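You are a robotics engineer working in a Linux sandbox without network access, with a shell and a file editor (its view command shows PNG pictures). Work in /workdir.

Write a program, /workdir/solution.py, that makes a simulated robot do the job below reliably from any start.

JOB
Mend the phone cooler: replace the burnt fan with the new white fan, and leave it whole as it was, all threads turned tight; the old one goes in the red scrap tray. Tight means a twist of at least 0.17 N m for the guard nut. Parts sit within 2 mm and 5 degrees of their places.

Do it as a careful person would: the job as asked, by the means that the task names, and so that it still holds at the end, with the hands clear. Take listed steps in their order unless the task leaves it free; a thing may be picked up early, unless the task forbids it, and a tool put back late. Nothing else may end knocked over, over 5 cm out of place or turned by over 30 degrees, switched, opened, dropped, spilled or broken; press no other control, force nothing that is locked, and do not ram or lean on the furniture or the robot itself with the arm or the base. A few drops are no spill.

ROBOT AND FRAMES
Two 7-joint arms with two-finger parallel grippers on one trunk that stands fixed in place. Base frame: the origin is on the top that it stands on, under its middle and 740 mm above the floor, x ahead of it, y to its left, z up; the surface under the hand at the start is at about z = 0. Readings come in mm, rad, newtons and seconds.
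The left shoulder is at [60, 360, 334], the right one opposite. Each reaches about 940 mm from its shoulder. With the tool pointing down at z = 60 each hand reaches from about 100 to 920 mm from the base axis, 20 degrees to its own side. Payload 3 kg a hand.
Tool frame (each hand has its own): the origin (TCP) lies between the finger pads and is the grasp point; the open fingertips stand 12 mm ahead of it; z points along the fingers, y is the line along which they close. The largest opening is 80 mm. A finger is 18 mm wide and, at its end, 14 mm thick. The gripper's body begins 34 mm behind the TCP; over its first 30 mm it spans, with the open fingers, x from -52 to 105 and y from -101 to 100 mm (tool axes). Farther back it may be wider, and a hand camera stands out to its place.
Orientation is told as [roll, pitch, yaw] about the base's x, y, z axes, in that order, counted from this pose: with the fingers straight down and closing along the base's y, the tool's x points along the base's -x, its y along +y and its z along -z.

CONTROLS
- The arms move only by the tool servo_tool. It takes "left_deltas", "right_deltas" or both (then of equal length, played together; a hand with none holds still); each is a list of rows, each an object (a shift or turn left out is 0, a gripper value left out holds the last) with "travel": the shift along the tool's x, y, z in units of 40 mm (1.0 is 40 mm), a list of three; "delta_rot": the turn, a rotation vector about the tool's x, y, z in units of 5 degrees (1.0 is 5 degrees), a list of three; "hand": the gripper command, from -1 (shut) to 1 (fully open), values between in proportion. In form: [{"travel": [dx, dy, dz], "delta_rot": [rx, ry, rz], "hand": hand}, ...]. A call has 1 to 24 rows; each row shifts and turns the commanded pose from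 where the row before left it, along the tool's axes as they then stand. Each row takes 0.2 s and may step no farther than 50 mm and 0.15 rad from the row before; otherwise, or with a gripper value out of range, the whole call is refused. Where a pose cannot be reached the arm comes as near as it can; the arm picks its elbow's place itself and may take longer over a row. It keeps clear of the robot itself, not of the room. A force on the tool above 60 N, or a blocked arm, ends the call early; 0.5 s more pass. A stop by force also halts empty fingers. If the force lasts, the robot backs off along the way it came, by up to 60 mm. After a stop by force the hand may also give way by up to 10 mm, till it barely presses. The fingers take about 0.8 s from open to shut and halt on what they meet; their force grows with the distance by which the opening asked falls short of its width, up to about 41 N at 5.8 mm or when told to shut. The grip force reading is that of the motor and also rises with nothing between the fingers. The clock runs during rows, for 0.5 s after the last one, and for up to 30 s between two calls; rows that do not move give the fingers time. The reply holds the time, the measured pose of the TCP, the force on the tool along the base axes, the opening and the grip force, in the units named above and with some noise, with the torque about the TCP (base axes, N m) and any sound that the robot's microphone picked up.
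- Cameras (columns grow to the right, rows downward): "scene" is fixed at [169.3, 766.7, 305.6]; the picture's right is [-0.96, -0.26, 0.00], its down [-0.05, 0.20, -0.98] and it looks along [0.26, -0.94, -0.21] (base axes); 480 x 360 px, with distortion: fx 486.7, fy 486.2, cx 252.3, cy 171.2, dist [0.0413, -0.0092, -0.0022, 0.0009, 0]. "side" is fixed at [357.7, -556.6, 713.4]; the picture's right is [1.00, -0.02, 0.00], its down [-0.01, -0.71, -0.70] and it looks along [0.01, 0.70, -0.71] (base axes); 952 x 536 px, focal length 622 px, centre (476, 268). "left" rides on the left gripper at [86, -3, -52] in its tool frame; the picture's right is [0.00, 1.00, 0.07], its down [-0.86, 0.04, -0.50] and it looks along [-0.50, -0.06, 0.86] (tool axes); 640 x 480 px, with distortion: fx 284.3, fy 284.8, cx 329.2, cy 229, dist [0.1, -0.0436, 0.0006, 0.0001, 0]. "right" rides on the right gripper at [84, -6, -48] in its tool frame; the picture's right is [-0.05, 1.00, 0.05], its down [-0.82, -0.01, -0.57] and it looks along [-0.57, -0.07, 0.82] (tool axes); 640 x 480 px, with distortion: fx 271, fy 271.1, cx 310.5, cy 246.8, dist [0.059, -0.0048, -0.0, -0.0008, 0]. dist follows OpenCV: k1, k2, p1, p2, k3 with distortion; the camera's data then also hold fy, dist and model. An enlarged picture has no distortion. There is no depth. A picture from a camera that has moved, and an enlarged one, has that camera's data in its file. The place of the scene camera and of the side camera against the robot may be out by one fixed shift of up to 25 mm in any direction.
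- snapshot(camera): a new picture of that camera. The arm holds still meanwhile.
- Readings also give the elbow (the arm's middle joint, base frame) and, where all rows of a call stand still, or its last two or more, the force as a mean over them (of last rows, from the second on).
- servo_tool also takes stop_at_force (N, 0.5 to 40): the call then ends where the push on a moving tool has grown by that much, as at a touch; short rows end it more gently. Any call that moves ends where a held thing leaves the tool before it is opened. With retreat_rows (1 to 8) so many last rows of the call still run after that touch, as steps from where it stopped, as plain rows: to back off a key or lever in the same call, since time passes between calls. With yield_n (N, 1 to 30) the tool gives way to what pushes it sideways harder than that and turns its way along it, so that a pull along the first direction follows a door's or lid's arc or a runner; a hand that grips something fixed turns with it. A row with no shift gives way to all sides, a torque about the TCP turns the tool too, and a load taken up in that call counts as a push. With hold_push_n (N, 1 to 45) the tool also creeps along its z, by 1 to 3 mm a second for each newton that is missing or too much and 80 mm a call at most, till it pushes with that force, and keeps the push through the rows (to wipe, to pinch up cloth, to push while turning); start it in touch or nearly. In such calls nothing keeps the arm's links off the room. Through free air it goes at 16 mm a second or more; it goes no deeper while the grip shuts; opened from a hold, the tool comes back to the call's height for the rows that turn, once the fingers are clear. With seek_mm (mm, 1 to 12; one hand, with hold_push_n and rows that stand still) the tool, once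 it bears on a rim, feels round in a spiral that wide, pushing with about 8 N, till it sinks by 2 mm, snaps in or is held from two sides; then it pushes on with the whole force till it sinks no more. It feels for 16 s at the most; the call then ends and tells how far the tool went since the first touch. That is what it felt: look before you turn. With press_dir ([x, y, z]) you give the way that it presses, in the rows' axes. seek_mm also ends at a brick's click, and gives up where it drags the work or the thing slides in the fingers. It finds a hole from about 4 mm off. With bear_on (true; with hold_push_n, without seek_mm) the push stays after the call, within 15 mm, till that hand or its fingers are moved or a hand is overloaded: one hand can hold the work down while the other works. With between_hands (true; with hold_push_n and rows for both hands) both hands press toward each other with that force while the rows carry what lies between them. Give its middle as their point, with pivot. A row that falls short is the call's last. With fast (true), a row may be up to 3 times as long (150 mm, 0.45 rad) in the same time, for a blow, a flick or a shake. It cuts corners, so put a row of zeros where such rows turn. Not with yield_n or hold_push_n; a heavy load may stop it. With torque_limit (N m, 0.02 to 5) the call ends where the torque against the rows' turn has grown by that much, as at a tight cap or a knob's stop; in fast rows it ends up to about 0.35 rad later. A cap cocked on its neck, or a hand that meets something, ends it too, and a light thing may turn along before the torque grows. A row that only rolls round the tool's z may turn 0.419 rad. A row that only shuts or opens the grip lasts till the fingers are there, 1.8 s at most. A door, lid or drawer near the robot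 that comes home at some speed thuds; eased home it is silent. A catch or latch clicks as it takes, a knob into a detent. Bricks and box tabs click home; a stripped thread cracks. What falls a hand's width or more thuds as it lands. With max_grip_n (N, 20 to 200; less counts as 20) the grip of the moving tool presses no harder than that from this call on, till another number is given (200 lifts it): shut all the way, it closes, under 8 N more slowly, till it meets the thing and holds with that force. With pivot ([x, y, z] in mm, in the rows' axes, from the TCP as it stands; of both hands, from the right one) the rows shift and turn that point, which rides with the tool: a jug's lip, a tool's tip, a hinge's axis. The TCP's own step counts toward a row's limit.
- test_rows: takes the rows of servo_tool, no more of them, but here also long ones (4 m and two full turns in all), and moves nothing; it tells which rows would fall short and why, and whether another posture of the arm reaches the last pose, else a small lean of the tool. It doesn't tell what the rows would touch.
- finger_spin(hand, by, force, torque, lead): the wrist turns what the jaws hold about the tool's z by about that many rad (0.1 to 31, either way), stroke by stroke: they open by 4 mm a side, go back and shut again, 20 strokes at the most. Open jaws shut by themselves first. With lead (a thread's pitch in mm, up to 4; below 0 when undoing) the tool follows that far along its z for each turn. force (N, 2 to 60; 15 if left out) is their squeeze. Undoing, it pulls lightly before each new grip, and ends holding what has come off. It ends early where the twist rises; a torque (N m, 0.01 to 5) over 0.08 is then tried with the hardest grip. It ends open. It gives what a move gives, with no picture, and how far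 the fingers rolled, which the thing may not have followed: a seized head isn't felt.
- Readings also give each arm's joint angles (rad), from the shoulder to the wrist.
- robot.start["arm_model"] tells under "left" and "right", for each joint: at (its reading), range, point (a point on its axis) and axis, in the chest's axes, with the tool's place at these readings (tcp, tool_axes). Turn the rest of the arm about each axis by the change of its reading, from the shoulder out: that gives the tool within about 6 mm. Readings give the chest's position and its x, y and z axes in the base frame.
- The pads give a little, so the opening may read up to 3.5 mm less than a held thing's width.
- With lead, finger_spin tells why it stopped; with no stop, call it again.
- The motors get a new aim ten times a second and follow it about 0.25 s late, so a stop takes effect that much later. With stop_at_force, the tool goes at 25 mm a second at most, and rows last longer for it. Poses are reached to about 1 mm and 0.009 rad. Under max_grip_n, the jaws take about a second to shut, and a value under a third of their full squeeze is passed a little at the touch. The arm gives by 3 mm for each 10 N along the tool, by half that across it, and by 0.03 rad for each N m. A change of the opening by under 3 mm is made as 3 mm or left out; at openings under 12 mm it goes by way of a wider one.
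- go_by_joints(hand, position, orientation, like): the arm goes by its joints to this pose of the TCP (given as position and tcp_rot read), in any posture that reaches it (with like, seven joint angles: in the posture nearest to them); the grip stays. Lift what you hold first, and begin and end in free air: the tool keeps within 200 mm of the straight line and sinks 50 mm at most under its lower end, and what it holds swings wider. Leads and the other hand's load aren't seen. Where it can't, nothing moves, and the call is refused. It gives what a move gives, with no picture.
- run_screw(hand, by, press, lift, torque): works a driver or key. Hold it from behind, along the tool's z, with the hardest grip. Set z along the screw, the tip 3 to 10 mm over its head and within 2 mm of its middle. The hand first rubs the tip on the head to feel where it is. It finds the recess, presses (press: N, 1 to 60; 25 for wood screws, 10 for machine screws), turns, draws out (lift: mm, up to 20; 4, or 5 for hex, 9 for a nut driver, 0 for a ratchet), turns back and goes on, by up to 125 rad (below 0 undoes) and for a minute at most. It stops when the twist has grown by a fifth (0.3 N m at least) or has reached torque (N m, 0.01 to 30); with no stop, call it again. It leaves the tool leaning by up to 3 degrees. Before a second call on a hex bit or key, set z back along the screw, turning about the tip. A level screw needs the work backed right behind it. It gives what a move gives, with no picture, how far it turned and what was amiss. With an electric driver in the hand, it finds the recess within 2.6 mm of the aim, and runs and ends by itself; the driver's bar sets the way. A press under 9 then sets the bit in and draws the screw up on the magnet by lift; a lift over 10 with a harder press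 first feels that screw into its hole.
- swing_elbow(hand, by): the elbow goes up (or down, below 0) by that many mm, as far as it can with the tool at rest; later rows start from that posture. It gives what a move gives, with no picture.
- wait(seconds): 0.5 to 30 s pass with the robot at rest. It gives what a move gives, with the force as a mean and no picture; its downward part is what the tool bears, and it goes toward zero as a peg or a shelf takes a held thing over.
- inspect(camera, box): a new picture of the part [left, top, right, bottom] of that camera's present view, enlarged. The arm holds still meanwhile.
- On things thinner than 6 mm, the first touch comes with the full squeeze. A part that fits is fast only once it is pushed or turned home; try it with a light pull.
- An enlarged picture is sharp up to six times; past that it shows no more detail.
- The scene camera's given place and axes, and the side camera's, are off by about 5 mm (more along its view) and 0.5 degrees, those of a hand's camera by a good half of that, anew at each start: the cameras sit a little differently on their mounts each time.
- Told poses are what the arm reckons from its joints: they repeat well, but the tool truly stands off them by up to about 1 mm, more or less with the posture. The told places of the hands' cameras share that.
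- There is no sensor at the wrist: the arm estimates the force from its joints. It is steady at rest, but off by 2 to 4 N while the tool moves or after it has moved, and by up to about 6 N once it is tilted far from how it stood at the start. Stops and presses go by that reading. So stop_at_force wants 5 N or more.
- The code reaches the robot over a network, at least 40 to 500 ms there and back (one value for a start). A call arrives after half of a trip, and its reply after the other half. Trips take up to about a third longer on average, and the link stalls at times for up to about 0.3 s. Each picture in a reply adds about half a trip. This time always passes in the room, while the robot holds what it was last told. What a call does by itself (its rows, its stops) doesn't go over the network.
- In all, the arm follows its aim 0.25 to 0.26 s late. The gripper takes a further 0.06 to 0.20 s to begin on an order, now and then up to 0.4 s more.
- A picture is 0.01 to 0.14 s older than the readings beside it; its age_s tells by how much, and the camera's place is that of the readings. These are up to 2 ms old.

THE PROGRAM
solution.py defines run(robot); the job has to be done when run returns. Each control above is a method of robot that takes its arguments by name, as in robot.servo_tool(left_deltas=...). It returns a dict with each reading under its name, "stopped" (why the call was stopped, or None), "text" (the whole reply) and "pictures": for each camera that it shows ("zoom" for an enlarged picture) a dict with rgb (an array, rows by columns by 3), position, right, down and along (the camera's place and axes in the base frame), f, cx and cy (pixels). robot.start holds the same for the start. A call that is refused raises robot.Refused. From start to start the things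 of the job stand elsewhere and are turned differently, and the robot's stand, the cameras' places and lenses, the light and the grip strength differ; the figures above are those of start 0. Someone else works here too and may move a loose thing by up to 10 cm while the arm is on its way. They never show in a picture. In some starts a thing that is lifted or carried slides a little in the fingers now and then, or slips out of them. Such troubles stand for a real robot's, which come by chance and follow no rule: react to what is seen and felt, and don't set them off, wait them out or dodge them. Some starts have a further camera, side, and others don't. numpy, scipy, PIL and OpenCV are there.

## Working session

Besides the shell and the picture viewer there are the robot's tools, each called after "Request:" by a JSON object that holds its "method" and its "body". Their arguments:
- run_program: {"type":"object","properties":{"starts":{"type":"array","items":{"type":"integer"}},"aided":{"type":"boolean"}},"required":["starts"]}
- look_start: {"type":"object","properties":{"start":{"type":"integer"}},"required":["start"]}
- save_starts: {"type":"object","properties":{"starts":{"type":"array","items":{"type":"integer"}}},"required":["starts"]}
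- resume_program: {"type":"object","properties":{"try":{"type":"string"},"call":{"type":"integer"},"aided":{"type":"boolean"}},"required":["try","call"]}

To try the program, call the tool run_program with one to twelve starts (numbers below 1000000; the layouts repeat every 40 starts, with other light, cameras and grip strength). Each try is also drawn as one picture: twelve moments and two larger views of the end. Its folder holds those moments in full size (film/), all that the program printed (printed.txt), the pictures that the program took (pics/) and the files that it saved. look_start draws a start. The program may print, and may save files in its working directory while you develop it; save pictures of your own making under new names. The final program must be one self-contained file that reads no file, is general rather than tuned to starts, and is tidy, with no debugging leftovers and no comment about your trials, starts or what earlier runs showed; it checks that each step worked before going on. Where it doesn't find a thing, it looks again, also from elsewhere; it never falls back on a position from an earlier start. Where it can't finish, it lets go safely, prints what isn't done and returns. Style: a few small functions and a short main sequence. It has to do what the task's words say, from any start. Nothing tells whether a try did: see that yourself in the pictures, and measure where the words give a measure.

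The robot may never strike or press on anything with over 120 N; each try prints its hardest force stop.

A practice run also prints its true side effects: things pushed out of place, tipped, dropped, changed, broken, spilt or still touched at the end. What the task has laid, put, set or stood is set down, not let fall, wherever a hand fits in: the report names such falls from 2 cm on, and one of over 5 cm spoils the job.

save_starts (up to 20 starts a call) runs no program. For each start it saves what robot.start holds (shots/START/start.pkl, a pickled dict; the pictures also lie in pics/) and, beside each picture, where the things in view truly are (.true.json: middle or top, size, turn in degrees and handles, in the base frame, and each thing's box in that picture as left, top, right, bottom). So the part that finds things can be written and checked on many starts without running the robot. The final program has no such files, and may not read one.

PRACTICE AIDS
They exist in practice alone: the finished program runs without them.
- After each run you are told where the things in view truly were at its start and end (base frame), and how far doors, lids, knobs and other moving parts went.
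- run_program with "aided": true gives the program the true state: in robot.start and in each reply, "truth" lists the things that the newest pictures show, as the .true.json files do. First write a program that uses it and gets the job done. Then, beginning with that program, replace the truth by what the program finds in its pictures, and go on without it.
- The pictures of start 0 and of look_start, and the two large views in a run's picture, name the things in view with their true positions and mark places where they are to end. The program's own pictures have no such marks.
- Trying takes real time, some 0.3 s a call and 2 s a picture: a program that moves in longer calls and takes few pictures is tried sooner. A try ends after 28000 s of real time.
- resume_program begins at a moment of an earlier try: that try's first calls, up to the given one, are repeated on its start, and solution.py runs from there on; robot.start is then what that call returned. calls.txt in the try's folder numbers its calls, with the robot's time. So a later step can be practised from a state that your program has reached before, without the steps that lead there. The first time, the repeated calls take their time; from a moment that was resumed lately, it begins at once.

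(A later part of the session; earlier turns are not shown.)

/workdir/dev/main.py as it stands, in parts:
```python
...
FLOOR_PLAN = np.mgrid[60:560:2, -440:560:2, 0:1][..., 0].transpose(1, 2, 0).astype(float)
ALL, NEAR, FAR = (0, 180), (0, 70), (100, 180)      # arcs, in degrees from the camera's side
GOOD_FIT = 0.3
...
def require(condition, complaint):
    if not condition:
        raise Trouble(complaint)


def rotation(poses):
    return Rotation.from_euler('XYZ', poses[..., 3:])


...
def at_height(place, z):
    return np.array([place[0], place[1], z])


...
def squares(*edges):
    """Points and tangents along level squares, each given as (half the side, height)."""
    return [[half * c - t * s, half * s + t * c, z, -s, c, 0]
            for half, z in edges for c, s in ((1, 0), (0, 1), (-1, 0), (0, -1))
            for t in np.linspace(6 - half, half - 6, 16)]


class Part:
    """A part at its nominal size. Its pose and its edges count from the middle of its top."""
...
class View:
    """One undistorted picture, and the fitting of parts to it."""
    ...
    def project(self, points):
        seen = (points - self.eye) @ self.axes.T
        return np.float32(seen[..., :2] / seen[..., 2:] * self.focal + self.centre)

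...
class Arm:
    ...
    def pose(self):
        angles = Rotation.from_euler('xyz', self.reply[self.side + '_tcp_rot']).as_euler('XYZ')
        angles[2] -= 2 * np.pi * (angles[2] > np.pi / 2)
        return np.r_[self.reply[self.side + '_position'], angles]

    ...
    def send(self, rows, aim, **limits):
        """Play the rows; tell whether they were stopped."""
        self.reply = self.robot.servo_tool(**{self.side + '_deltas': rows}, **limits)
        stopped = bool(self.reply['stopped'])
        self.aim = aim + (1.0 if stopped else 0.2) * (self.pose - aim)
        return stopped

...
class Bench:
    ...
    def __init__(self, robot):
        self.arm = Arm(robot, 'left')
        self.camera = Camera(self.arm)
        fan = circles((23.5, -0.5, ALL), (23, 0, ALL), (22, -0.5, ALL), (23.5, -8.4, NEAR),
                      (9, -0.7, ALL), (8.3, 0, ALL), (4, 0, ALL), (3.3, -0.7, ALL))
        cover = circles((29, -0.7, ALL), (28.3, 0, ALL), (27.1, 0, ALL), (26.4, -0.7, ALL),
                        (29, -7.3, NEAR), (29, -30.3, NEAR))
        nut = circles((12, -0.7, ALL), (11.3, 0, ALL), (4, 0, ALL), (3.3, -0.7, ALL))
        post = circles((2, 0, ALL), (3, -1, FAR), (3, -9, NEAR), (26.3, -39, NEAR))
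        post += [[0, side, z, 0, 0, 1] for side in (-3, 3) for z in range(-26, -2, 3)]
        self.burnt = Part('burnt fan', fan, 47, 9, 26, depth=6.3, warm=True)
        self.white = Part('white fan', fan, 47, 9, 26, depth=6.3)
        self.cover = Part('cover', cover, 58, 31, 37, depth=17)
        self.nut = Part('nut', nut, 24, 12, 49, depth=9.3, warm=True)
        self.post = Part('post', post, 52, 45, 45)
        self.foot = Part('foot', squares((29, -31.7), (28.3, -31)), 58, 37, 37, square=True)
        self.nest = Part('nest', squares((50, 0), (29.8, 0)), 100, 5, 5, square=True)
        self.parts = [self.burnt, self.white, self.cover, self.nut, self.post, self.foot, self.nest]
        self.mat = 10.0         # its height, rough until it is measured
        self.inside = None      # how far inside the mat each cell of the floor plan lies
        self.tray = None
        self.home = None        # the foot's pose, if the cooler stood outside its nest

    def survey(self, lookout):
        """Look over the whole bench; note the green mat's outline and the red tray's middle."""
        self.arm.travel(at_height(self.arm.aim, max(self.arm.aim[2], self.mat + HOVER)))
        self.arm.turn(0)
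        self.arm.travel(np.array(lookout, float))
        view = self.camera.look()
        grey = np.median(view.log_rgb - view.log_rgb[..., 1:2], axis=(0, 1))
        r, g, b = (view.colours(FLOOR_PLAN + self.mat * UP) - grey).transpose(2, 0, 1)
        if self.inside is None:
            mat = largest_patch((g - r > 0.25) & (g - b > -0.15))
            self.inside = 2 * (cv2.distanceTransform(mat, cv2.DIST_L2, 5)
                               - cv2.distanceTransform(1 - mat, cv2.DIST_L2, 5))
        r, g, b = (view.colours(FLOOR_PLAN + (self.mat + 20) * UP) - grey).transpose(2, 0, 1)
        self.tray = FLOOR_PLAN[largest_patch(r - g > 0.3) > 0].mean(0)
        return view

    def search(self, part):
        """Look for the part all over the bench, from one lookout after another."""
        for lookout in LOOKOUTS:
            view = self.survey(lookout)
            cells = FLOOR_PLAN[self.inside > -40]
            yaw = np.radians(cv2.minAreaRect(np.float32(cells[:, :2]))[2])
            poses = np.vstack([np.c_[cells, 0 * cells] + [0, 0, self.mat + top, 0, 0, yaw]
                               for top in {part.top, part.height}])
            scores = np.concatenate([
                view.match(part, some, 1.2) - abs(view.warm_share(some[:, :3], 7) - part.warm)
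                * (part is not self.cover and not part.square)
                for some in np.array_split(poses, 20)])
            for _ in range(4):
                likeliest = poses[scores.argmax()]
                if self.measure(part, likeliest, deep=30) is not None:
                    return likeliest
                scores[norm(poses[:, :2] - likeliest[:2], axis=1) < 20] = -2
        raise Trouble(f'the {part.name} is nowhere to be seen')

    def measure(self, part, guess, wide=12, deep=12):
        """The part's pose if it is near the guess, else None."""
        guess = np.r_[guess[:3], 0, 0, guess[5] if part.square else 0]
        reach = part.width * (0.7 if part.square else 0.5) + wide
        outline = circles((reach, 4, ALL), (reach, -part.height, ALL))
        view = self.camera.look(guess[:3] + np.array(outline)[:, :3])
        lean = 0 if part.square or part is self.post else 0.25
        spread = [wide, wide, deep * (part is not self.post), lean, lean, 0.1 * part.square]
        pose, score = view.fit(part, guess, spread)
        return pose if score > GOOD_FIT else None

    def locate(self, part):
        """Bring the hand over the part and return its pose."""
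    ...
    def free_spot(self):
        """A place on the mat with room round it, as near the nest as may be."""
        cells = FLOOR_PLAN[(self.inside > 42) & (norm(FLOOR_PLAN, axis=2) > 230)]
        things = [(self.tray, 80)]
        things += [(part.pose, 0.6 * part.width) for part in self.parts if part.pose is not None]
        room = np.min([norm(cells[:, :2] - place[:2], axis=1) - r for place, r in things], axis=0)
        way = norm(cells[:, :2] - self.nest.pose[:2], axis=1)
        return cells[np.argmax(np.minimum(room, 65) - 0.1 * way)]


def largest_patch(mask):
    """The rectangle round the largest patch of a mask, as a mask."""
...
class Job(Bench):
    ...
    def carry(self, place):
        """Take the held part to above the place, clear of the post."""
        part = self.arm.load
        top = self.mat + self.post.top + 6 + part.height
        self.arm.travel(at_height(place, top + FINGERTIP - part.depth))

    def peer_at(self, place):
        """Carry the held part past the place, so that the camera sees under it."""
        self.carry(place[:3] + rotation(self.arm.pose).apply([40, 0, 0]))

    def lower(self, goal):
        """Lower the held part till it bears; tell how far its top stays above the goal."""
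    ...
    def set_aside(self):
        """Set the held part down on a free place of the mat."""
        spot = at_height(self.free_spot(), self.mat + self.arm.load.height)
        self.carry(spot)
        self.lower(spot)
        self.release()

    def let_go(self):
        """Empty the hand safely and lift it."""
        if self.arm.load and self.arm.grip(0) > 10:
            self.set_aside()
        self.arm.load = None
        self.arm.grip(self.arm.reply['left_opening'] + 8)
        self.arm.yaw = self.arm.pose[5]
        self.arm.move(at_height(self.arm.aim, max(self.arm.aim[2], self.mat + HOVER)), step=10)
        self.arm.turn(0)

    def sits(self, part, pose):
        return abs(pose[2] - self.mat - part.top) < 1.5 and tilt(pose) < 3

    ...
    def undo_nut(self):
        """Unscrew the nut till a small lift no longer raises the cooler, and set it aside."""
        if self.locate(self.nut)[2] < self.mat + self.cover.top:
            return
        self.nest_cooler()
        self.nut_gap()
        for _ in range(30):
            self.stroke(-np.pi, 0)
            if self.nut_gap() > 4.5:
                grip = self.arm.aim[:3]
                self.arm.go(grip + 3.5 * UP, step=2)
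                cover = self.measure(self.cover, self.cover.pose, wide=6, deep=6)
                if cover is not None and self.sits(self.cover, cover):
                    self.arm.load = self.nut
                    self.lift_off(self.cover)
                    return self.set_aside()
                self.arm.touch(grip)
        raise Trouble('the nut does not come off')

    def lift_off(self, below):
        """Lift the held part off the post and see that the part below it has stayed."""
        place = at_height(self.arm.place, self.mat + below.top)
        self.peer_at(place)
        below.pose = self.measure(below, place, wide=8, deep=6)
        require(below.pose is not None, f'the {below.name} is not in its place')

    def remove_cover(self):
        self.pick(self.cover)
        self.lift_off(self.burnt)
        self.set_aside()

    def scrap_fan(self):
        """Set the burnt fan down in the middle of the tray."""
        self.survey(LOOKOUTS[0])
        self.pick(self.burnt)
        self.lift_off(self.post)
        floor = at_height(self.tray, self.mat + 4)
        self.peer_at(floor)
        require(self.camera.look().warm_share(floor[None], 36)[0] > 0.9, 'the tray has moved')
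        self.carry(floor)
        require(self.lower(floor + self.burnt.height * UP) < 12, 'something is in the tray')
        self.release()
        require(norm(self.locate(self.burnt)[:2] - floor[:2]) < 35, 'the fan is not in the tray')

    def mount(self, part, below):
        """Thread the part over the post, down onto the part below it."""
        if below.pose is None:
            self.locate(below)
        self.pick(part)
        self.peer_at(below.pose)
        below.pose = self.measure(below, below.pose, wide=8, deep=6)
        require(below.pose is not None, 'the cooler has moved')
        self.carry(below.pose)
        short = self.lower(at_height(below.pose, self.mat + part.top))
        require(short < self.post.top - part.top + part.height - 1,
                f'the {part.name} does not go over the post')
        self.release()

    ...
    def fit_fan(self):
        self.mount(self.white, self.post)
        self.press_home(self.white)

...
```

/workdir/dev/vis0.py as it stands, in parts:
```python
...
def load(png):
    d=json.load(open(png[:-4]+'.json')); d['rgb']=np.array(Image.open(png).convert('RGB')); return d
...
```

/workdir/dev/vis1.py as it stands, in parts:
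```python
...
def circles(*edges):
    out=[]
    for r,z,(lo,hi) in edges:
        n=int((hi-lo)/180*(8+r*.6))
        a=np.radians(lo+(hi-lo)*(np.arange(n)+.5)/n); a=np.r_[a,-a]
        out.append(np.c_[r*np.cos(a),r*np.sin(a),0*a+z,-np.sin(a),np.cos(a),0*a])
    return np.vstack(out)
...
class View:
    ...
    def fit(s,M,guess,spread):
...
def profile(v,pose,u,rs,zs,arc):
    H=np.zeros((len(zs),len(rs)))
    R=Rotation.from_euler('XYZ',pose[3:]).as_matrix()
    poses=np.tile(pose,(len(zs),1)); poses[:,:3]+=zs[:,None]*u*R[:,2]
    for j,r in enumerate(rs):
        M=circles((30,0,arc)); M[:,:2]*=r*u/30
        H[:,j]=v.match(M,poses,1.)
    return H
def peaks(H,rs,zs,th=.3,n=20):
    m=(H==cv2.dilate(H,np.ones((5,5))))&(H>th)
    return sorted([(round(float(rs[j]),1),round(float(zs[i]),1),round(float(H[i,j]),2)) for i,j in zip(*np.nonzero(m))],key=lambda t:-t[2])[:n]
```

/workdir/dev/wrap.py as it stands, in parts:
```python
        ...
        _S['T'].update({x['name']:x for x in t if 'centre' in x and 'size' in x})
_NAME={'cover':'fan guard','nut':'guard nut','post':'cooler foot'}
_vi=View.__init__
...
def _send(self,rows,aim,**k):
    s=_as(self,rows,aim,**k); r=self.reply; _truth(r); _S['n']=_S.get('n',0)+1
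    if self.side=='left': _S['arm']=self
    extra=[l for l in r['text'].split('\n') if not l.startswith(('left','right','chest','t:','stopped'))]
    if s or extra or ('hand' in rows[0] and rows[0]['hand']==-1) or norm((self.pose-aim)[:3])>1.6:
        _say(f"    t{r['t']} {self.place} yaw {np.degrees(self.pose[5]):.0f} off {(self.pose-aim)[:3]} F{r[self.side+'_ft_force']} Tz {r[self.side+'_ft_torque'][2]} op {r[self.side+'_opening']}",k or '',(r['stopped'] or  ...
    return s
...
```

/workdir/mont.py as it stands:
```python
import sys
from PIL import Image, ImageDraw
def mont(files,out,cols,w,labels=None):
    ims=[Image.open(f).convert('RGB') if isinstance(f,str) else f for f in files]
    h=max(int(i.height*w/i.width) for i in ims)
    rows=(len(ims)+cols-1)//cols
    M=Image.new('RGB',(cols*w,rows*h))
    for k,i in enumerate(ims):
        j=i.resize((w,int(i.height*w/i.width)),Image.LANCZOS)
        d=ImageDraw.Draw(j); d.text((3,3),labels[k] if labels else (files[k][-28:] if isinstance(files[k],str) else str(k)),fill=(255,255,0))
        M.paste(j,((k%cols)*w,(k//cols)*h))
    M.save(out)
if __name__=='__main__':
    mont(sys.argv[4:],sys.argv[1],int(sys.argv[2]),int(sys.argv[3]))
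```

```bash
cd /workdir && cut -c1-210 runs/023_start4/log.txt | awk 'NR<34 || NR>58'; cat > dev/sh.py <<'E'
import sys,pickle,cv2,numpy as np
sys.path.insert(0,'dev'); sys.path.insert(0,'.')
from main import *
from mont import mont,Image
def view(d): return View({**d['pic'],'rgb':cv2.imdecode(d['jpg'],1)},d['shift'])
def overlay(d,fits=None):
    v=view(d); im=(255*(cv2.imdecode(d['jpg'],1)/255)**.7).astype(np.uint8)
    for f in fits or d['fits']:
        p=f['pose'].copy()
        if f['name'] not in('nest','foot'): p[5]=np.arctan2(*(v.eye-p[:3])[1::-1])
        for u in v.project(rotation(p).apply(f['edges'][:,:3])+p[:3]): cv2.circle(im,(int(u[0]*16),int(u[1]*16)),22,(255,255,0),-1,cv2.LINE_AA,4)
    return im
if __name__=='__main__':
    ims=[];lab=[]
    for a in sys.argv[3:]:
        run,idx=a.split(':'); D=pickle.load(open(f'runs/{run}/data.pkl','rb'))
        for i in map(int,idx.split(',')): ims.append(Image.fromarray(overlay(D[i]))); lab.append(f'{run} {i}')
    mont(ims,'v/m.png',int(sys.argv[1]),int(sys.argv[2]),lab)
E
```

```text
STEP calibrate t 5.9
  [2] cover [346.9  -5.9  10.2] [0.2 0.  0. ] sc 0.62 rel [  47.   -65.7 -319.6] err [  8.9  -2.9 -26.8] tt0
  [3] cover [344.2  -2.1  29.5] [0.2 0.3 0. ] sc 0.61 rel [ 10.2  -4.5 -65.4] err [ 6.2  0.9 -7.5] tt0
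  [4] cover [343.4  -2.1  29.4] [0.1 0.2 0. ] sc 0.62 rel [ -1.   -0.7 -65.5] err [ 5.4  0.9 -7.6] tt0
  [5] cover [343.6  -5.6  29.2] [0.1 0.2 0. ] sc 0.60 rel [  0.1 -48.3 -65.7] err [ 5.6 -2.6 -7.8] tt0
  [6] cover [343.3   1.8  29.6] [0.1 0.2 0. ] sc 0.59 rel [  0.3  48.8 -64.9] err [ 5.3  4.8 -7.4] tt0
  [7] cover [338.6  -9.5  29.8] [ 0.3 -0.1  0. ] sc 0.63 rel [ -4.8  -7.3 -65.6] err [ 0.6 -6.5 -7.2] tt0
  [8] cover [331.4  -4.8  30. ] [-0.4 -0.1  0. ] sc 0.61 rel [-12.1  -2.9 -65. ] err [-6.6 -1.8 -7. ] tt0
  [9] nut [337.9  -3.3  50. ] [ 0.5 -0.7  0. ] sc 0.60 rel [  0.1   0.1 -44.8] err [-0.1 -0.3  1. ] tt0
    t50.7 [337.8  -3.3  94.7] yaw -0 off [ 0.  -0.  -0.3] F[-0.2, -1.2, -0.4] Tz 0.14 op 0.0   
    t57.0 [337.8  -3.7  60.9] yaw -0 off [-0.1 -0.4  8.3] F[-0.9, 0.6, 0.0] Tz 0.43 op 0.0 {'stop_at_force': 7} stopped in row 17 (left hand): the force on the tool changed by as much as was asked; the commande
  [11] nest [337.6  -2.    7. ] [0.  0.  6.4] sc 0.70 rel [  36.5  -60.9 -323. ] 
  [12] nest [337.8  -2.9   7.5] [0.  0.  6.4] sc 0.59 rel [  4.2  -0.6 -87.3] 
  -> True mat 2.8 u 0.924 shift [ 0.7 -1.4 -1.4] tray [327.5 193.8   0. ] {'shroudf': ([339.0, -3.0, 19.0], -84.0, 0), 'guardf': ([339.0, -3.0, 33.0], -84.0, 0), 'footc': ([339.0, -3.0, 24.0], -84.0, 0), 'sinkh
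STEP nest_cooler t 71.5
  [13] cover [338.   -3.4  36.7] [0.1 0.1 0. ] sc 0.61 rel [  0.2  -0.7 -51. ] err [-1.  -0.4 -0.3] tt0
  [14] foot [338.   -3.4  36.7] [0.1 0.1 9.2] sc 0.17 rel [  0.2  -0.7 -51. ] 
  -> True mat 2.5 u 0.924 shift [ 0.7 -1.4 -1.4] tray [327.5 193.8   0. ] {'shroudf': ([339.0, -3.0, 19.0], -84.0, 0), 'guardf': ([339.0, -3.0, 33.0], -84.0, 0), 'footc': ([339.0, -3.0, 24.0], -84.0, 0), 'sinkh
STEP undo_nut t 77.1
  [15] nut [337.7  -3.3  48.8] [ 0.4 -0.4  0. ] sc 0.59 rel [ -0.1  -0.6 -38.9] err [-1.3 -0.3 -0.2] tt0
  [16] cover [338.   -3.3  36.7] [0.  0.2 0. ] sc 0.60 rel [  0.2  -0.6 -51. ] err [-1.  -0.3 -0.3] tt0
  [17] foot [338.   -3.3  36.7] [0.  0.2 8.9] sc 0.18 rel [  0.2  -0.6 -51. ] 
  [18] nut [337.6  -3.4  48.9] [ 0.1 -0.2  0. ] sc 0.60 rel [ -0.2  -0.7 -38.8] err [-1.4 -0.4 -0.1] tt0
    t92.5 [338.3  -3.2  52.6] yaw -180 off [ 0.4 -0.2  0. ] F[-1.2, 2.1, 0.1] Tz 0.36 op 20.9   
  [19] nut [337.5  -3.4  49.2] [-0.   0.5  0. ] sc 0.56 rel [-0.5 -0.5 -3.7] err [-1.5 -0.4  0.2] tt0
    t102.4 [338.   -3.3  52.8] yaw -180 off [ 0.2 -0.3 -0. ] F[1.3, 0.2, -0.4] Tz 0.22 op 20.9   
  [20] nut [337.4  -3.5  49.8] [0.1 0.5 0. ] sc 0.56 rel [-0.9 -0.5 -3.3] err [-1.6 -0.5 -0.2] tt0
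    t112.3 [338.   -3.   53.4] yaw -180 off [ 0.2 -0.1 -0.1] F[-0.4, 1.8, -1.7] Tz 0.27 op 20.9   
  [21] nut [336.7  -3.3  50.3] [0.2 0.2 0. ] sc 0.57 rel [-1.2 -0.2 -3.5] err [-1.3 -0.3  0.3] tt0
    t122.3 [337.7  -3.1  53.9] yaw -180 off [-0.1 -0.2 -0.2] F[-2.1, -0.7, 0.2] Tz 0.21 op 20.9   
  [22] nut [336.9  -3.2  50.8] [-0.1  0.1  0. ] sc 0.57 rel [-0.8 -0.3 -3.6] err [-1.1 -0.2 -0.2] tt0
    t132.3 [337.   -2.8  54.3] yaw -180 off [-0.6  0.1 -0.2] F[0.4, 1.2, 0.0] Tz 0.15 op 20.9   
  [23] nut [336.7  -3.   51.2] [-0.  0.  0.] sc 0.57 rel [-1.1 -0.2 -3.6] err [-1.3  0.   0.2] tt0
  [38] cover [337.7  -2.8  36.9] [0.1 0.2 0. ] sc 0.60 rel [ -0.6   0.1 -51.4] err [-0.3 -0.8 -0.1] tt0
    t258.3 [338.2  -2.8  33.8] yaw 0 off [ 0.4 -0.   0.3] F[-0.7, 1.3, 1.2] Tz 0.32 op 52.4   
  [39] burnt fan [337.9  -3.5  26.4] [-0.  -0.1  0. ] sc 0.47 rel [-40.1  -0.9 -49.4] err [-0.1 -0.5 -0.6] tt0
  [40] cover [ 271.  -104.6   78.6] [-0.1  0.4  0. ] sc 0.52 rel [-0.4 -0.2  2.9] err [-1.  -0.6 -0.4] tt0
    t275.8 [ 272.9 -104.1   28.2] yaw 0 off [ 0.5 -0.3  6. ] F[-0.7, -0.1, 2.1] Tz 0.28 op 52.2 {'stop_at_force': 8} stopped in row 3 (left hand): the force on the tool changed by as much as was asked; the comm
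  -> True mat 2.5 u 0.924 shift [ 0.7 -1.4 -1.4] tray [327.5 193.8   0. ] {'shroudf': ([273.0, -100.0, 14.0], -81.0, 0), 'guardf': ([274.0, -101.0, 28.0], -82.0, 0), 'footc': ([338.0, -3.0, 24.0], -82.0, 0), 's
STEP scrap_fan t 279.4
    t283.2 [ 270.9 -103.   330.3] yaw -0 off [-1.7  1.1  0.3] F[0.1, -1.2, -0.7] Tz 0.1 op 61.3   
    t285.0 [298.5  61.4 329. ] yaw -0 off [-1.5  1.4 -1. ] F[-0.3, 0.1, 0.6] Tz 0.23 op 61.3   
  [42] burnt fan [337.6  -3.3  26.1] [0.3 0.1 0. ] sc 0.45 rel [  0.2  -0.6 -61.2] err [-0.4 -0.3 -0.9] tt0
    t299.6 [337.4  -3.6  33.1] yaw 0 off [-0.1 -0.2  0.4] F[0.5, 1.0, 3.3] Tz 0.54 op 41.6   
  [43] post [339.7  -4.4  44.1] [0. 0. 0.] sc 0.25 rel [-37.9  -0.9 -20.5] err [ 0.7 -1.4 -0.9] tt0
  TROUBLE the post is not in its place
    t305.2 [377.6  -3.5  64.6] yaw 0 off [ 0.1  0.1 -0.1] F[-1.2, 0.3, -1.2] Tz 0.24 op 41.6   
  [44] burnt fan [247.1  75.3  58.3] [0.1 0.1 0. ] sc 0.50 rel [ 0.7 -0.6 -6.7] err [ 0.1 -0.7 -0.7] tt0
    t317.2 [245.5  77.5  17.4] yaw 0 off [0.2 0.9 5.9] F[-1.0, 1.6, 2.2] Tz 0.24 op 41.6 {'stop_at_force': 8} stopped in row 2 (left hand): the force on the tool changed by as much as was asked; the commanded p
  [46] burnt fan [245.9  77.1  10.9] [0.3 0.  0. ] sc 0.57 rel [  0.6   0.2 -76.6] err [-0.1  0.1 -0.1] tt0
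    t343.9 [245.4  76.6  17.1] yaw 0 off [-0.4 -0.5 -0.3] F[-2.3, 0.2, 2.2] Tz 0.16 op 41.6   
  [47] post [246.3  80.7  44.1] [0. 0. 0.] sc 0.05 rel [-39.1   4.1 -20.7] err [-92.7  83.7  -0.9] tt0
  TROUBLE the post is not in its place
    t349.8 [285.4  76.6  64.8] yaw 0 off [ 0.  -0.1 -0. ] F[-0.9, 0.0, 0.5] Tz 0.09 op 41.6   
    t353.4 [ 316.2 -189.5   65. ] yaw -0 off [-1.8  0.5  0.1] F[0.1, -0.3, 1.0] Tz 0.3 op 41.6   
  [48] burnt fan [ 317.2 -189.4   58.7] [0.1 0.1 0. ] sc 0.48 rel [ 0.8 -0.4 -6.4] err [-0.8 -0.4 -0.3] tt0
    t361.6 [ 317.4 -189.8   25.6] yaw -0 off [ 0.2 -0.2  8.4] F[0.6, 0.0, 3.4] Tz 0.17 op 41.6 {'stop_at_force': 8} stopped in row 23 (left hand): the force on the tool changed by as much as was asked; the comm
  [50] burnt fan [ 315.6 -190.3   15.1] [  4.6 -10.2   0. ] sc 0.56 rel [ -1.8   0.2 -72.7] err [-1.4 -0.3 -5.9] tt12
    t390.1 [ 314.7 -191.    21.6] yaw 0 off [ 0.2 -0.2  0.1] F[0.1, -0.4, 0.2] Tz 0.31 op 0.0   
  TROUBLE missed the burnt fan
  -> False mat 2.5 u 0.924 shift [ 0.7 -1.4 -1.4] tray [330. 197.   0.] {'shroudf': ([273.0, -100.0, 14.0], -81.0, 0), 'guardf': ([274.0, -101.0, 28.0], -82.0, 0), 'footc': ([339.0, -3.0, 24.0], -83.0, 0), 'sin
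```

```bash
cd /workdir && python dev/sh.py 3 620 023_start4:14,39,43,50,49,12; grep -m1 "stopped in row" runs/022_start4/printed.txt | head -1 | cut -c1-50; grep -h "commanded" runs/0[01]*/printed.txt | head -2 | cut -c1-600
```

```text
press8 204.7 [338.1  -3.7  43.5] [0.7, 3.0, 1.3] [
nut down t 105.7 p [230.2, 0.2, 23.1] rot [0.0, 0.002, 0.005] F [0.9, 0.7, -0.8] T [-0.22, -0.04, 0.08] open 23.7 36.9 stopped in row 11 (left hand): the force on the tool changed by as much as was asked; the commanded pose now lies on the row's line, as far along as the tool got 
guard down t 122.0 p [250.0, -110.3, 20.8] rot [0.004, 0.0, 0.0] F [0.6, -0.5, 0.0] T [-0.12, -0.01, 0.08] open 58.9 36.7 stopped in row 12 (left hand): the force on the tool changed by as much as was asked; the commanded pose now lies on the row's line, as far along as the tool got 
```

View /workdir/v/m.png

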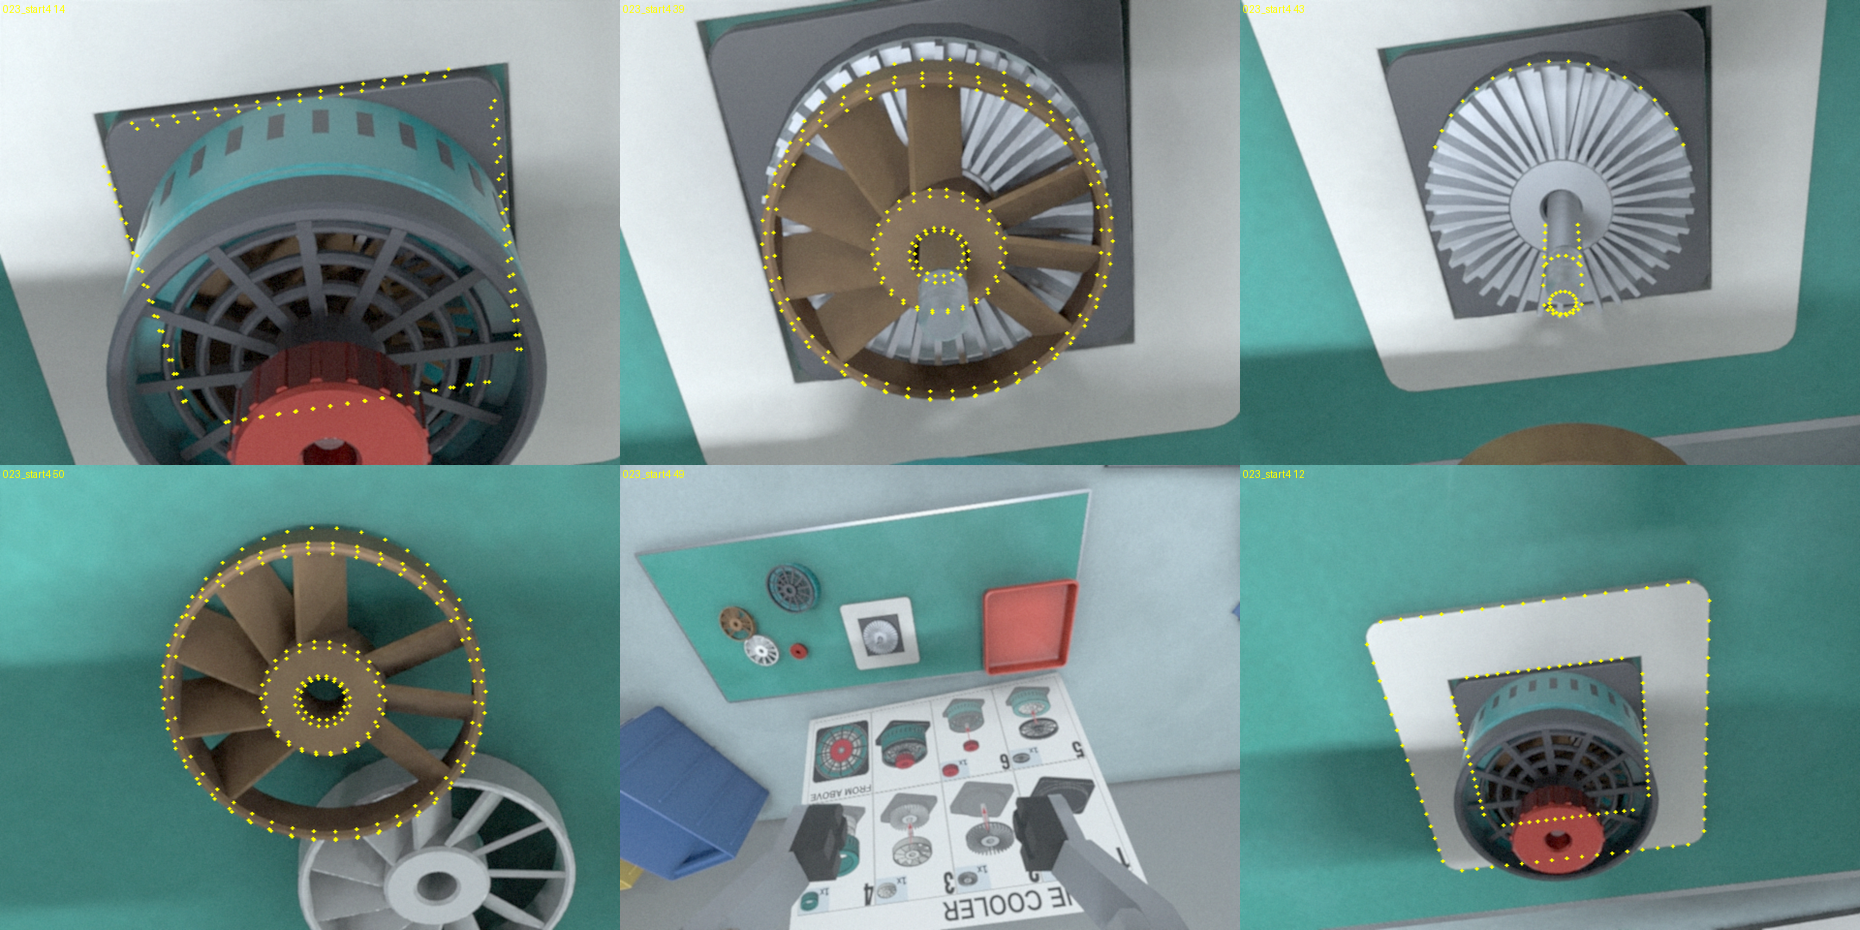

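```bash
cd /workdir && cat > dev/t7.py <<'E'
import sys; sys.path.insert(0,'dev')
from vis1 import *
np.set_printoptions(precision=2,suppress=True,linewidth=170)
D=pickle.load(open(f'runs/020_start8/data.pkl','rb')); d=[d for d in D if d['tag']=='bare:cooler foot'][0]
e=pickle.load(open('runs/023_start4/data.pkl','rb'))[43]
ims=[]
for v,u,g in ((View(d['pic'],np.array([2.12,3.48,-.7])),1.011,[335,2,2+17.2]),(View({**e['pic'],'rgb':cv2.imdecode(e['jpg'],1)},e['shift']),.924,[338,-4,2.5+15.7])):
    best=max((v.fit(circles((r,0,(0,150)),(4,0,(0,120)),(r,0,(0,150)))*u,np.array(g,float),[4,4,0,0,0,0])+(r,) for r in (9,9.25,9.5,9.75,10)),key=lambda t:t[1]); x=best[0]; print(best)
    for nm,rs,zs,arc in (('all',np.arange(1,11,.1),np.arange(-3,2,.1),(0,140)),('near',np.array([25.]),np.arange(-12,1,.1),(0,80)),('near',np.arange(22,29,.1),np.arange(-12,1,.1),(0,90))):
        print('   ',nm,peaks(profile(v,x,u,rs,zs,arc),rs,zs,.3,7))
E
python dev/t7.py
```

```text
(array([333.98,   2.65,  19.2 ,   0.  ,   0.  ,   3.08]), np.float32(0.5767862), 9.25)
    all [(4.0, -0.1, 0.64), (9.2, 0.0, 0.55), (3.5, -0.9, 0.51), (2.7, -1.9, 0.38)]
    near [(25.0, -4.9, 0.6), (25.0, -9.2, 0.43), (25.0, -12.0, 0.42)]
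    near [(24.8, -5.4, 0.67), (25.3, -11.4, 0.45), (25.0, -9.1, 0.43), (26.4, -9.3, 0.41), (23.5, -8.5, 0.41), (27.5, -4.1, 0.4), (24.3, -10.7, 0.39)]
(array([337.61,  -4.35,  18.2 ,   0.  ,   0.  ,   3.14]), np.float32(0.5461378), 9.25)
    all [(4.0, 0.1, 0.69), (9.3, 0.1, 0.56), (2.8, -3.0, 0.37)]
    near [(25.0, -6.0, 0.7)]
    near [(25.1, -4.9, 0.68), (25.2, -4.5, 0.68), (25.5, -11.7, 0.4), (25.8, -1.0, 0.36), (26.1, 0.4, 0.34), (25.1, -1.5, 0.33), (26.0, -0.0, 0.33)]
```

```bash
cd /workdir && cat > dev/ed.py <<'E'
def edit(pairs,f='/workdir/dev/main.py'):
    s=open(f).read()
    for a,b in pairs:
        assert s.count(a)==1,(s.count(a),a)
        s=s.replace(a,b)
    open(f,'w').write(s)
    open('/workdir/solution.py','w').write(open('/workdir/dev/main.py').read()+open('/workdir/dev/wrap.py').read())
E
cat > dev/e1.py <<'E'
from ed import edit
edit([
('''        self.aim = aim + (1.0 if stopped else 0.2) * (self.pose - aim)
''','''        way = aim - self.aim
        if stopped and way.any():
            aim = self.aim + way * ((self.pose - self.aim) @ way) / (way @ way)
        error = self.pose - aim
        astray = abs(error) > [2, 2, 2, 0.02, 0.02, 0.02]
        self.aim = aim + error * np.where(astray, 1, [0.15, 0.15, 0.15, 0, 0, 0])
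'''),
('''"""Play the rows; tell whether they were stopped."""''','''"""Play rows that lead to the aim, keep track of it, and tell whether they were stopped."""'''),
('''        post = circles((2, 0, ALL), (3, -1, FAR), (3, -9, NEAR), (26.3, -39, NEAR))
        post += [[0, side, z, 0, 0, 1] for side in (-3, 3) for z in range(-26, -2, 3)]
''','''        sink = circles((9.25, 0, ALL), (4, 0, NEAR), (25, -5, NEAR))
        sink += [[x, y, 0, x / 18, y / 18, 0] for x, y, *_ in circles((18, 0, ALL))]
'''),
("self.post = Part('post', post, 52, 45, 45)","self.sink = Part('heat sink', sink, 50, 17, 17)"),
("self.nut, self.post, self.foot","self.nut, self.sink, self.foot"),
("ALL, NEAR, FAR = (0, 180), (0, 70), (100, 180)      #","ALL, NEAR = (0, 180), (0, 70)      #"),
("part is self.post else","part is self.sink else"),
("(part is not self.post)","(part is not self.sink)"),
('''        self.inside = None      # how far inside the mat each cell of the floor plan lies
''','''        self.area = None        # the cells of the floor plan on and beside the mat
        self.room = None        # for each cell, how far the mat is bare round it
'''),
('''        if self.inside is None:
            mat = largest_patch((g - r > 0.25) & (g - b > -0.15))
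            self.inside = 2 * (cv2.distanceTransform(mat, cv2.DIST_L2, 5)
                               - cv2.distanceTransform(1 - mat, cv2.DIST_L2, 5))
''','''        green = cv2.medianBlur(np.uint8((g - r > 0.25) & (g - b > -0.15)), 5)
        self.room = 2 * cv2.distanceTransform(green, cv2.DIST_L2, 5)
        self.area = FLOOR_PLAN[cv2.distanceTransform(1 - largest_patch(green), cv2.DIST_L2, 5) < 20]
'''),
("            cells = FLOOR_PLAN[self.inside > -40]\n","            cells = self.area\n"),
('''        cells = FLOOR_PLAN[(self.inside > 42) & (norm(FLOOR_PLAN, axis=2) > 230)]
        things = [(self.tray, 80)]
        things += [(part.pose, 0.6 * part.width) for part in self.parts if part.pose is not None]
        room = np.min([norm(cells[:, :2] - place[:2], axis=1) - r for place, r in things], axis=0)
        way = norm(cells[:, :2] - self.nest.pose[:2], axis=1)
        return cells[np.argmax(np.minimum(room, 65) - 0.1 * way)]
''','''        def distance(place):
            return norm(FLOOR_PLAN[..., :2] - place[:2], axis=2)

        room = np.minimum(self.room, np.minimum(distance(np.zeros(2)) - 165, 65))
        for part in self.parts:
            if part.pose is not None:
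                room = np.minimum(room, distance(part.pose) - 0.6 * part.width)
        return FLOOR_PLAN.reshape(-1, 3)[np.argmax(room - 0.1 * distance(self.nest.pose))]
'''),
("top = self.mat + self.post.top + 6 + part.height","top = self.mat + self.nut.top + 2 + part.height"),
('''                    self.lift_off(self.cover)
''',''),
('''    def lift_off(self, below):
        """Lift the held part off the post and see that the part below it has stayed."""
        place = at_height(self.arm.place, self.mat + below.top)
        self.peer_at(place)
        below.pose = self.measure(below, place, wide=8, deep=6)
        require(below.pose is not None, f'the {below.name} is not in its place')

''','''    def check_bare(self, part):
        """See that the part is now the top of the stack."""
        part.pose = at_height(self.nest.pose, self.mat + part.top)
        require(self.sits(part, self.locate(part)), f'the {part.name} does not sit right')

'''),
('''        self.lift_off(self.burnt)
        self.set_aside()
''','''        self.set_aside()
        self.check_bare(self.burnt)
'''),
('''        self.lift_off(self.post)
''',''),
('''        if below.pose is None:
            self.locate(below)
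''','''        if below.pose is None:
            self.check_bare(below)
'''),
('''        self.carry(below.pose)
        short = self.lower(at_height(below.pose, self.mat + part.top))
        require(short < self.post.top - part.top + part.height - 1,
''','''        post = below.pose
        if norm((post - self.nest.pose)[:2]) < 3:
            post = (post + self.nest.pose) / 2
        self.carry(post)
        short = self.lower(at_height(post, self.mat + part.top))
        require(short < self.nut.top - part.top + part.height - 5,
'''),
("self.mount(self.white, self.post)","self.mount(self.white, self.sink)"),
("squares((29, -31.7), (28.3, -31))","squares((29, -31.7), (29, -36.3))"),
])
edit([("'post':'cooler foot'","'x':''"),("(r['stopped'] or '')[:110]","(r['stopped'] or '')[11:].replace('(left hand): ','').replace('the force on the tool changed by as much as was asked','FORCE').split('; the commanded')[0][:150]")],'/workdir/dev/wrap.py')
E
python dev/e1.py
```

```text
(no output)
```

Request:
{"method": "run_program", "body": {"starts": [4,9,12], "aided": true}}

```text
start 4: the program ran to its end; ended at 533 s after 390 calls; force stops 0; side effects: cooler foot was pushed out of place; picture: runs/024_start4/film.png
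truly, at the start (base frame, mm): white fan middle [356.0, -173.0, 7.0], turned 151.0 degrees; fan shroud middle [338.0, -3.0, 19.0], turned -84.0 degrees; fan guard middle [338.0, -3.0, 33.0], turned -84.0 degrees; guard nut middle [338.0, -3.0, 43.0], turned -174.0 degrees; burnt fan middle [338.0, -3.0, 23.0], turned -84.0 degrees; red scrap tray top [331.0, 196.0, 7.0], turned 96.0 degrees; phone cooler leaflet middle [541.0, 80.0, 124.0], turned -79.0 degrees; parts bin middle [592.0, -391.0, 59.0], turned -65.0 degrees; red scrap tray middle [331.0, 196.0, 16.0], turned 96.0 degrees
truly, at the end (base frame, mm): heat sink middle [309.0, -120.0, 15.0], turned -85.0 degrees; white fan middle [308.0, -120.0, 23.0], turned 152.0 degrees; fan shroud middle [308.0, -120.0, 19.0], turned -84.0 degrees; fan guard middle [308.0, -120.0, 33.0], turned -85.0 degrees; guard nut middle [308.0, -120.0, 49.0], turned -171.0 degrees; burnt fan middle [330.0, 198.0, 11.0], turned -83.0 degrees; red scrap tray top [331.0, 196.0, 7.0], turned 96.0 degrees; cooler foot middle [308.0, -120.0, 24.0], turned -83.0 degrees; repair pallet middle [311.0, -6.0, 0.0], turned -84.0 degrees; phone cooler leaflet middle [541.0, 80.0, 124.0], turned -79.0 degrees; red scrap tray middle [331.0, 196.0, 16.0], turned 96.0 degrees; parts bin middle [592.0, -391.0, 59.0], turned -65.0 degrees; parts bin middle [648.0, -588.0, 59.0], turned -77.0 degrees
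Trouble: the nut does not go over the post
Trouble: the cooler has moved
Trouble: the cooler has moved
Not done: put the nut on, tighten the nut, put the cooler back

start 9: the program ran to its end; ended at 605 s after 490 calls; force stops 0; side effects: none; picture: runs/024_start9/film.png
truly, at the start (base frame, mm): heat sink middle [282.0, 131.0, 24.0], turned -102.0 degrees; white fan middle [296.0, -237.0, 15.0], turned -10.0 degrees; fan shroud middle [283.0, 132.0, 28.0], turned -101.0 degrees; fan guard middle [283.0, 131.0, 45.0], turned -102.0 degrees; guard nut middle [283.0, 131.0, 55.0], turned -102.0 degrees; burnt fan middle [282.0, 131.0, 33.0], turned -102.0 degrees; red scrap tray top [340.0, 256.0, 14.0], turned 89.0 degrees; phone cooler leaflet middle [565.0, 79.0, 130.0], turned -92.0 degrees; red scrap tray middle [340.0, 256.0, 24.0], turned 89.0 degrees; cooler foot middle [283.0, 131.0, 34.0], turned -102.0 degrees; repair pallet middle [264.0, 10.0, 6.0], turned -92.0 degrees; blue t-shirt middle [259.0, 613.0, 41.0], its own corners (two of the hem, then the upper outer ends) [[165.0, 608.0, 0.0], [270.0, 630.0, -1.0], [175.0, 490.0, 10.0], [193.0, 674.0, -2.0]], the middle of its top edge [367.0, 578.0, 2.0], 12% lying open
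truly, at the end (base frame, mm): heat sink middle [283.0, 131.0, 24.0], turned -101.0 degrees; white fan middle [283.0, 131.0, 33.0], turned -20.0 degrees; fan shroud middle [283.0, 131.0, 28.0], turned -101.0 degrees; fan guard middle [283.0, 131.0, 44.0], turned -102.0 degrees; guard nut middle [283.0, 131.0, 55.0], turned -134.0 degrees; burnt fan middle [341.0, 257.0, 19.0], turned -108.0 degrees; red scrap tray top [340.0, 256.0, 14.0], turned 89.0 degrees; cooler foot middle [283.0, 131.0, 34.0], turned -101.0 degrees; red scrap tray middle [340.0, 256.0, 24.0], turned 89.0 degrees; repair pallet middle [264.0, 9.0, 6.0], turned -92.0 degrees; phone cooler leaflet middle [565.0, 79.0, 130.0], turned -92.0 degrees; parts bin middle [546.0, -449.0, 60.0], turned -92.0 degrees; parts bin middle [541.0, -619.0, 60.0], turned -92.0 degrees
The cooler is mended.

start 12: the program ran to its end; ended at 651 s after 424 calls; force stops 0; side effects: none; picture: runs/024_start12/film.png
truly, at the start (base frame, mm): heat sink middle [341.0, 53.0, 28.0], turned -88.0 degrees; white fan middle [373.0, -158.0, 16.0], turned -21.0 degrees; fan shroud middle [341.0, 52.0, 32.0], turned -88.0 degrees; fan guard middle [341.0, 50.0, 47.0], turned -88.0 degrees; guard nut middle [341.0, 49.0, 58.0], turned -60.0 degrees; burnt fan middle [341.0, 52.0, 36.0], turned -88.0 degrees; red scrap tray top [360.0, 239.0, 15.0], turned 94.0 degrees; phone cooler leaflet middle [590.0, 86.0, 132.0], turned -87.0 degrees; red scrap tray middle [360.0, 239.0, 25.0], turned 94.0 degrees; parts bin middle [561.0, -404.0, 59.0], turned -92.0 degrees; blue t-shirt middle [291.0, 635.0, 43.0], its own corners (two of the hem, then the upper outer ends) [[198.0, 627.0, 3.0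], [301.0, 653.0, 1.0], [210.0, 510.0, 12.0], [223.0, 694.0, 1.0]], the middle of its top edge [400.0, 603.0, 4.0], 12% lying open
truly, at the end (base frame, mm): heat sink middle [342.0, 32.0, 25.0], turned -92.0 degrees; white fan middle [342.0, 32.0, 32.0], turned -23.0 degrees; fan shroud middle [342.0, 32.0, 28.0], turned -90.0 degrees; fan guard middle [342.0, 32.0, 43.0], turned -89.0 degrees; guard nut middle [342.0, 32.0, 53.0], turned -118.0 degrees; burnt fan middle [361.0, 240.0, 20.0], turned -90.0 degrees; red scrap tray top [360.0, 239.0, 15.0], turned 94.0 degrees; cooler foot middle [342.0, 32.0, 33.0], turned -92.0 degrees; repair pallet middle [312.0, 32.0, 8.0], turned -90.0 degrees; phone cooler leaflet middle [590.0, 86.0, 132.0], turned -87.0 degrees; red scrap tray middle [360.0, 239.0, 25.0], turned 94.0 degrees; parts bin middle [561.0, -404.0, 59.0], turned -92.0 degrees; parts bin middle [604.0, -589.0, 59.0], turned -90.0 degrees
The cooler is mended.
```

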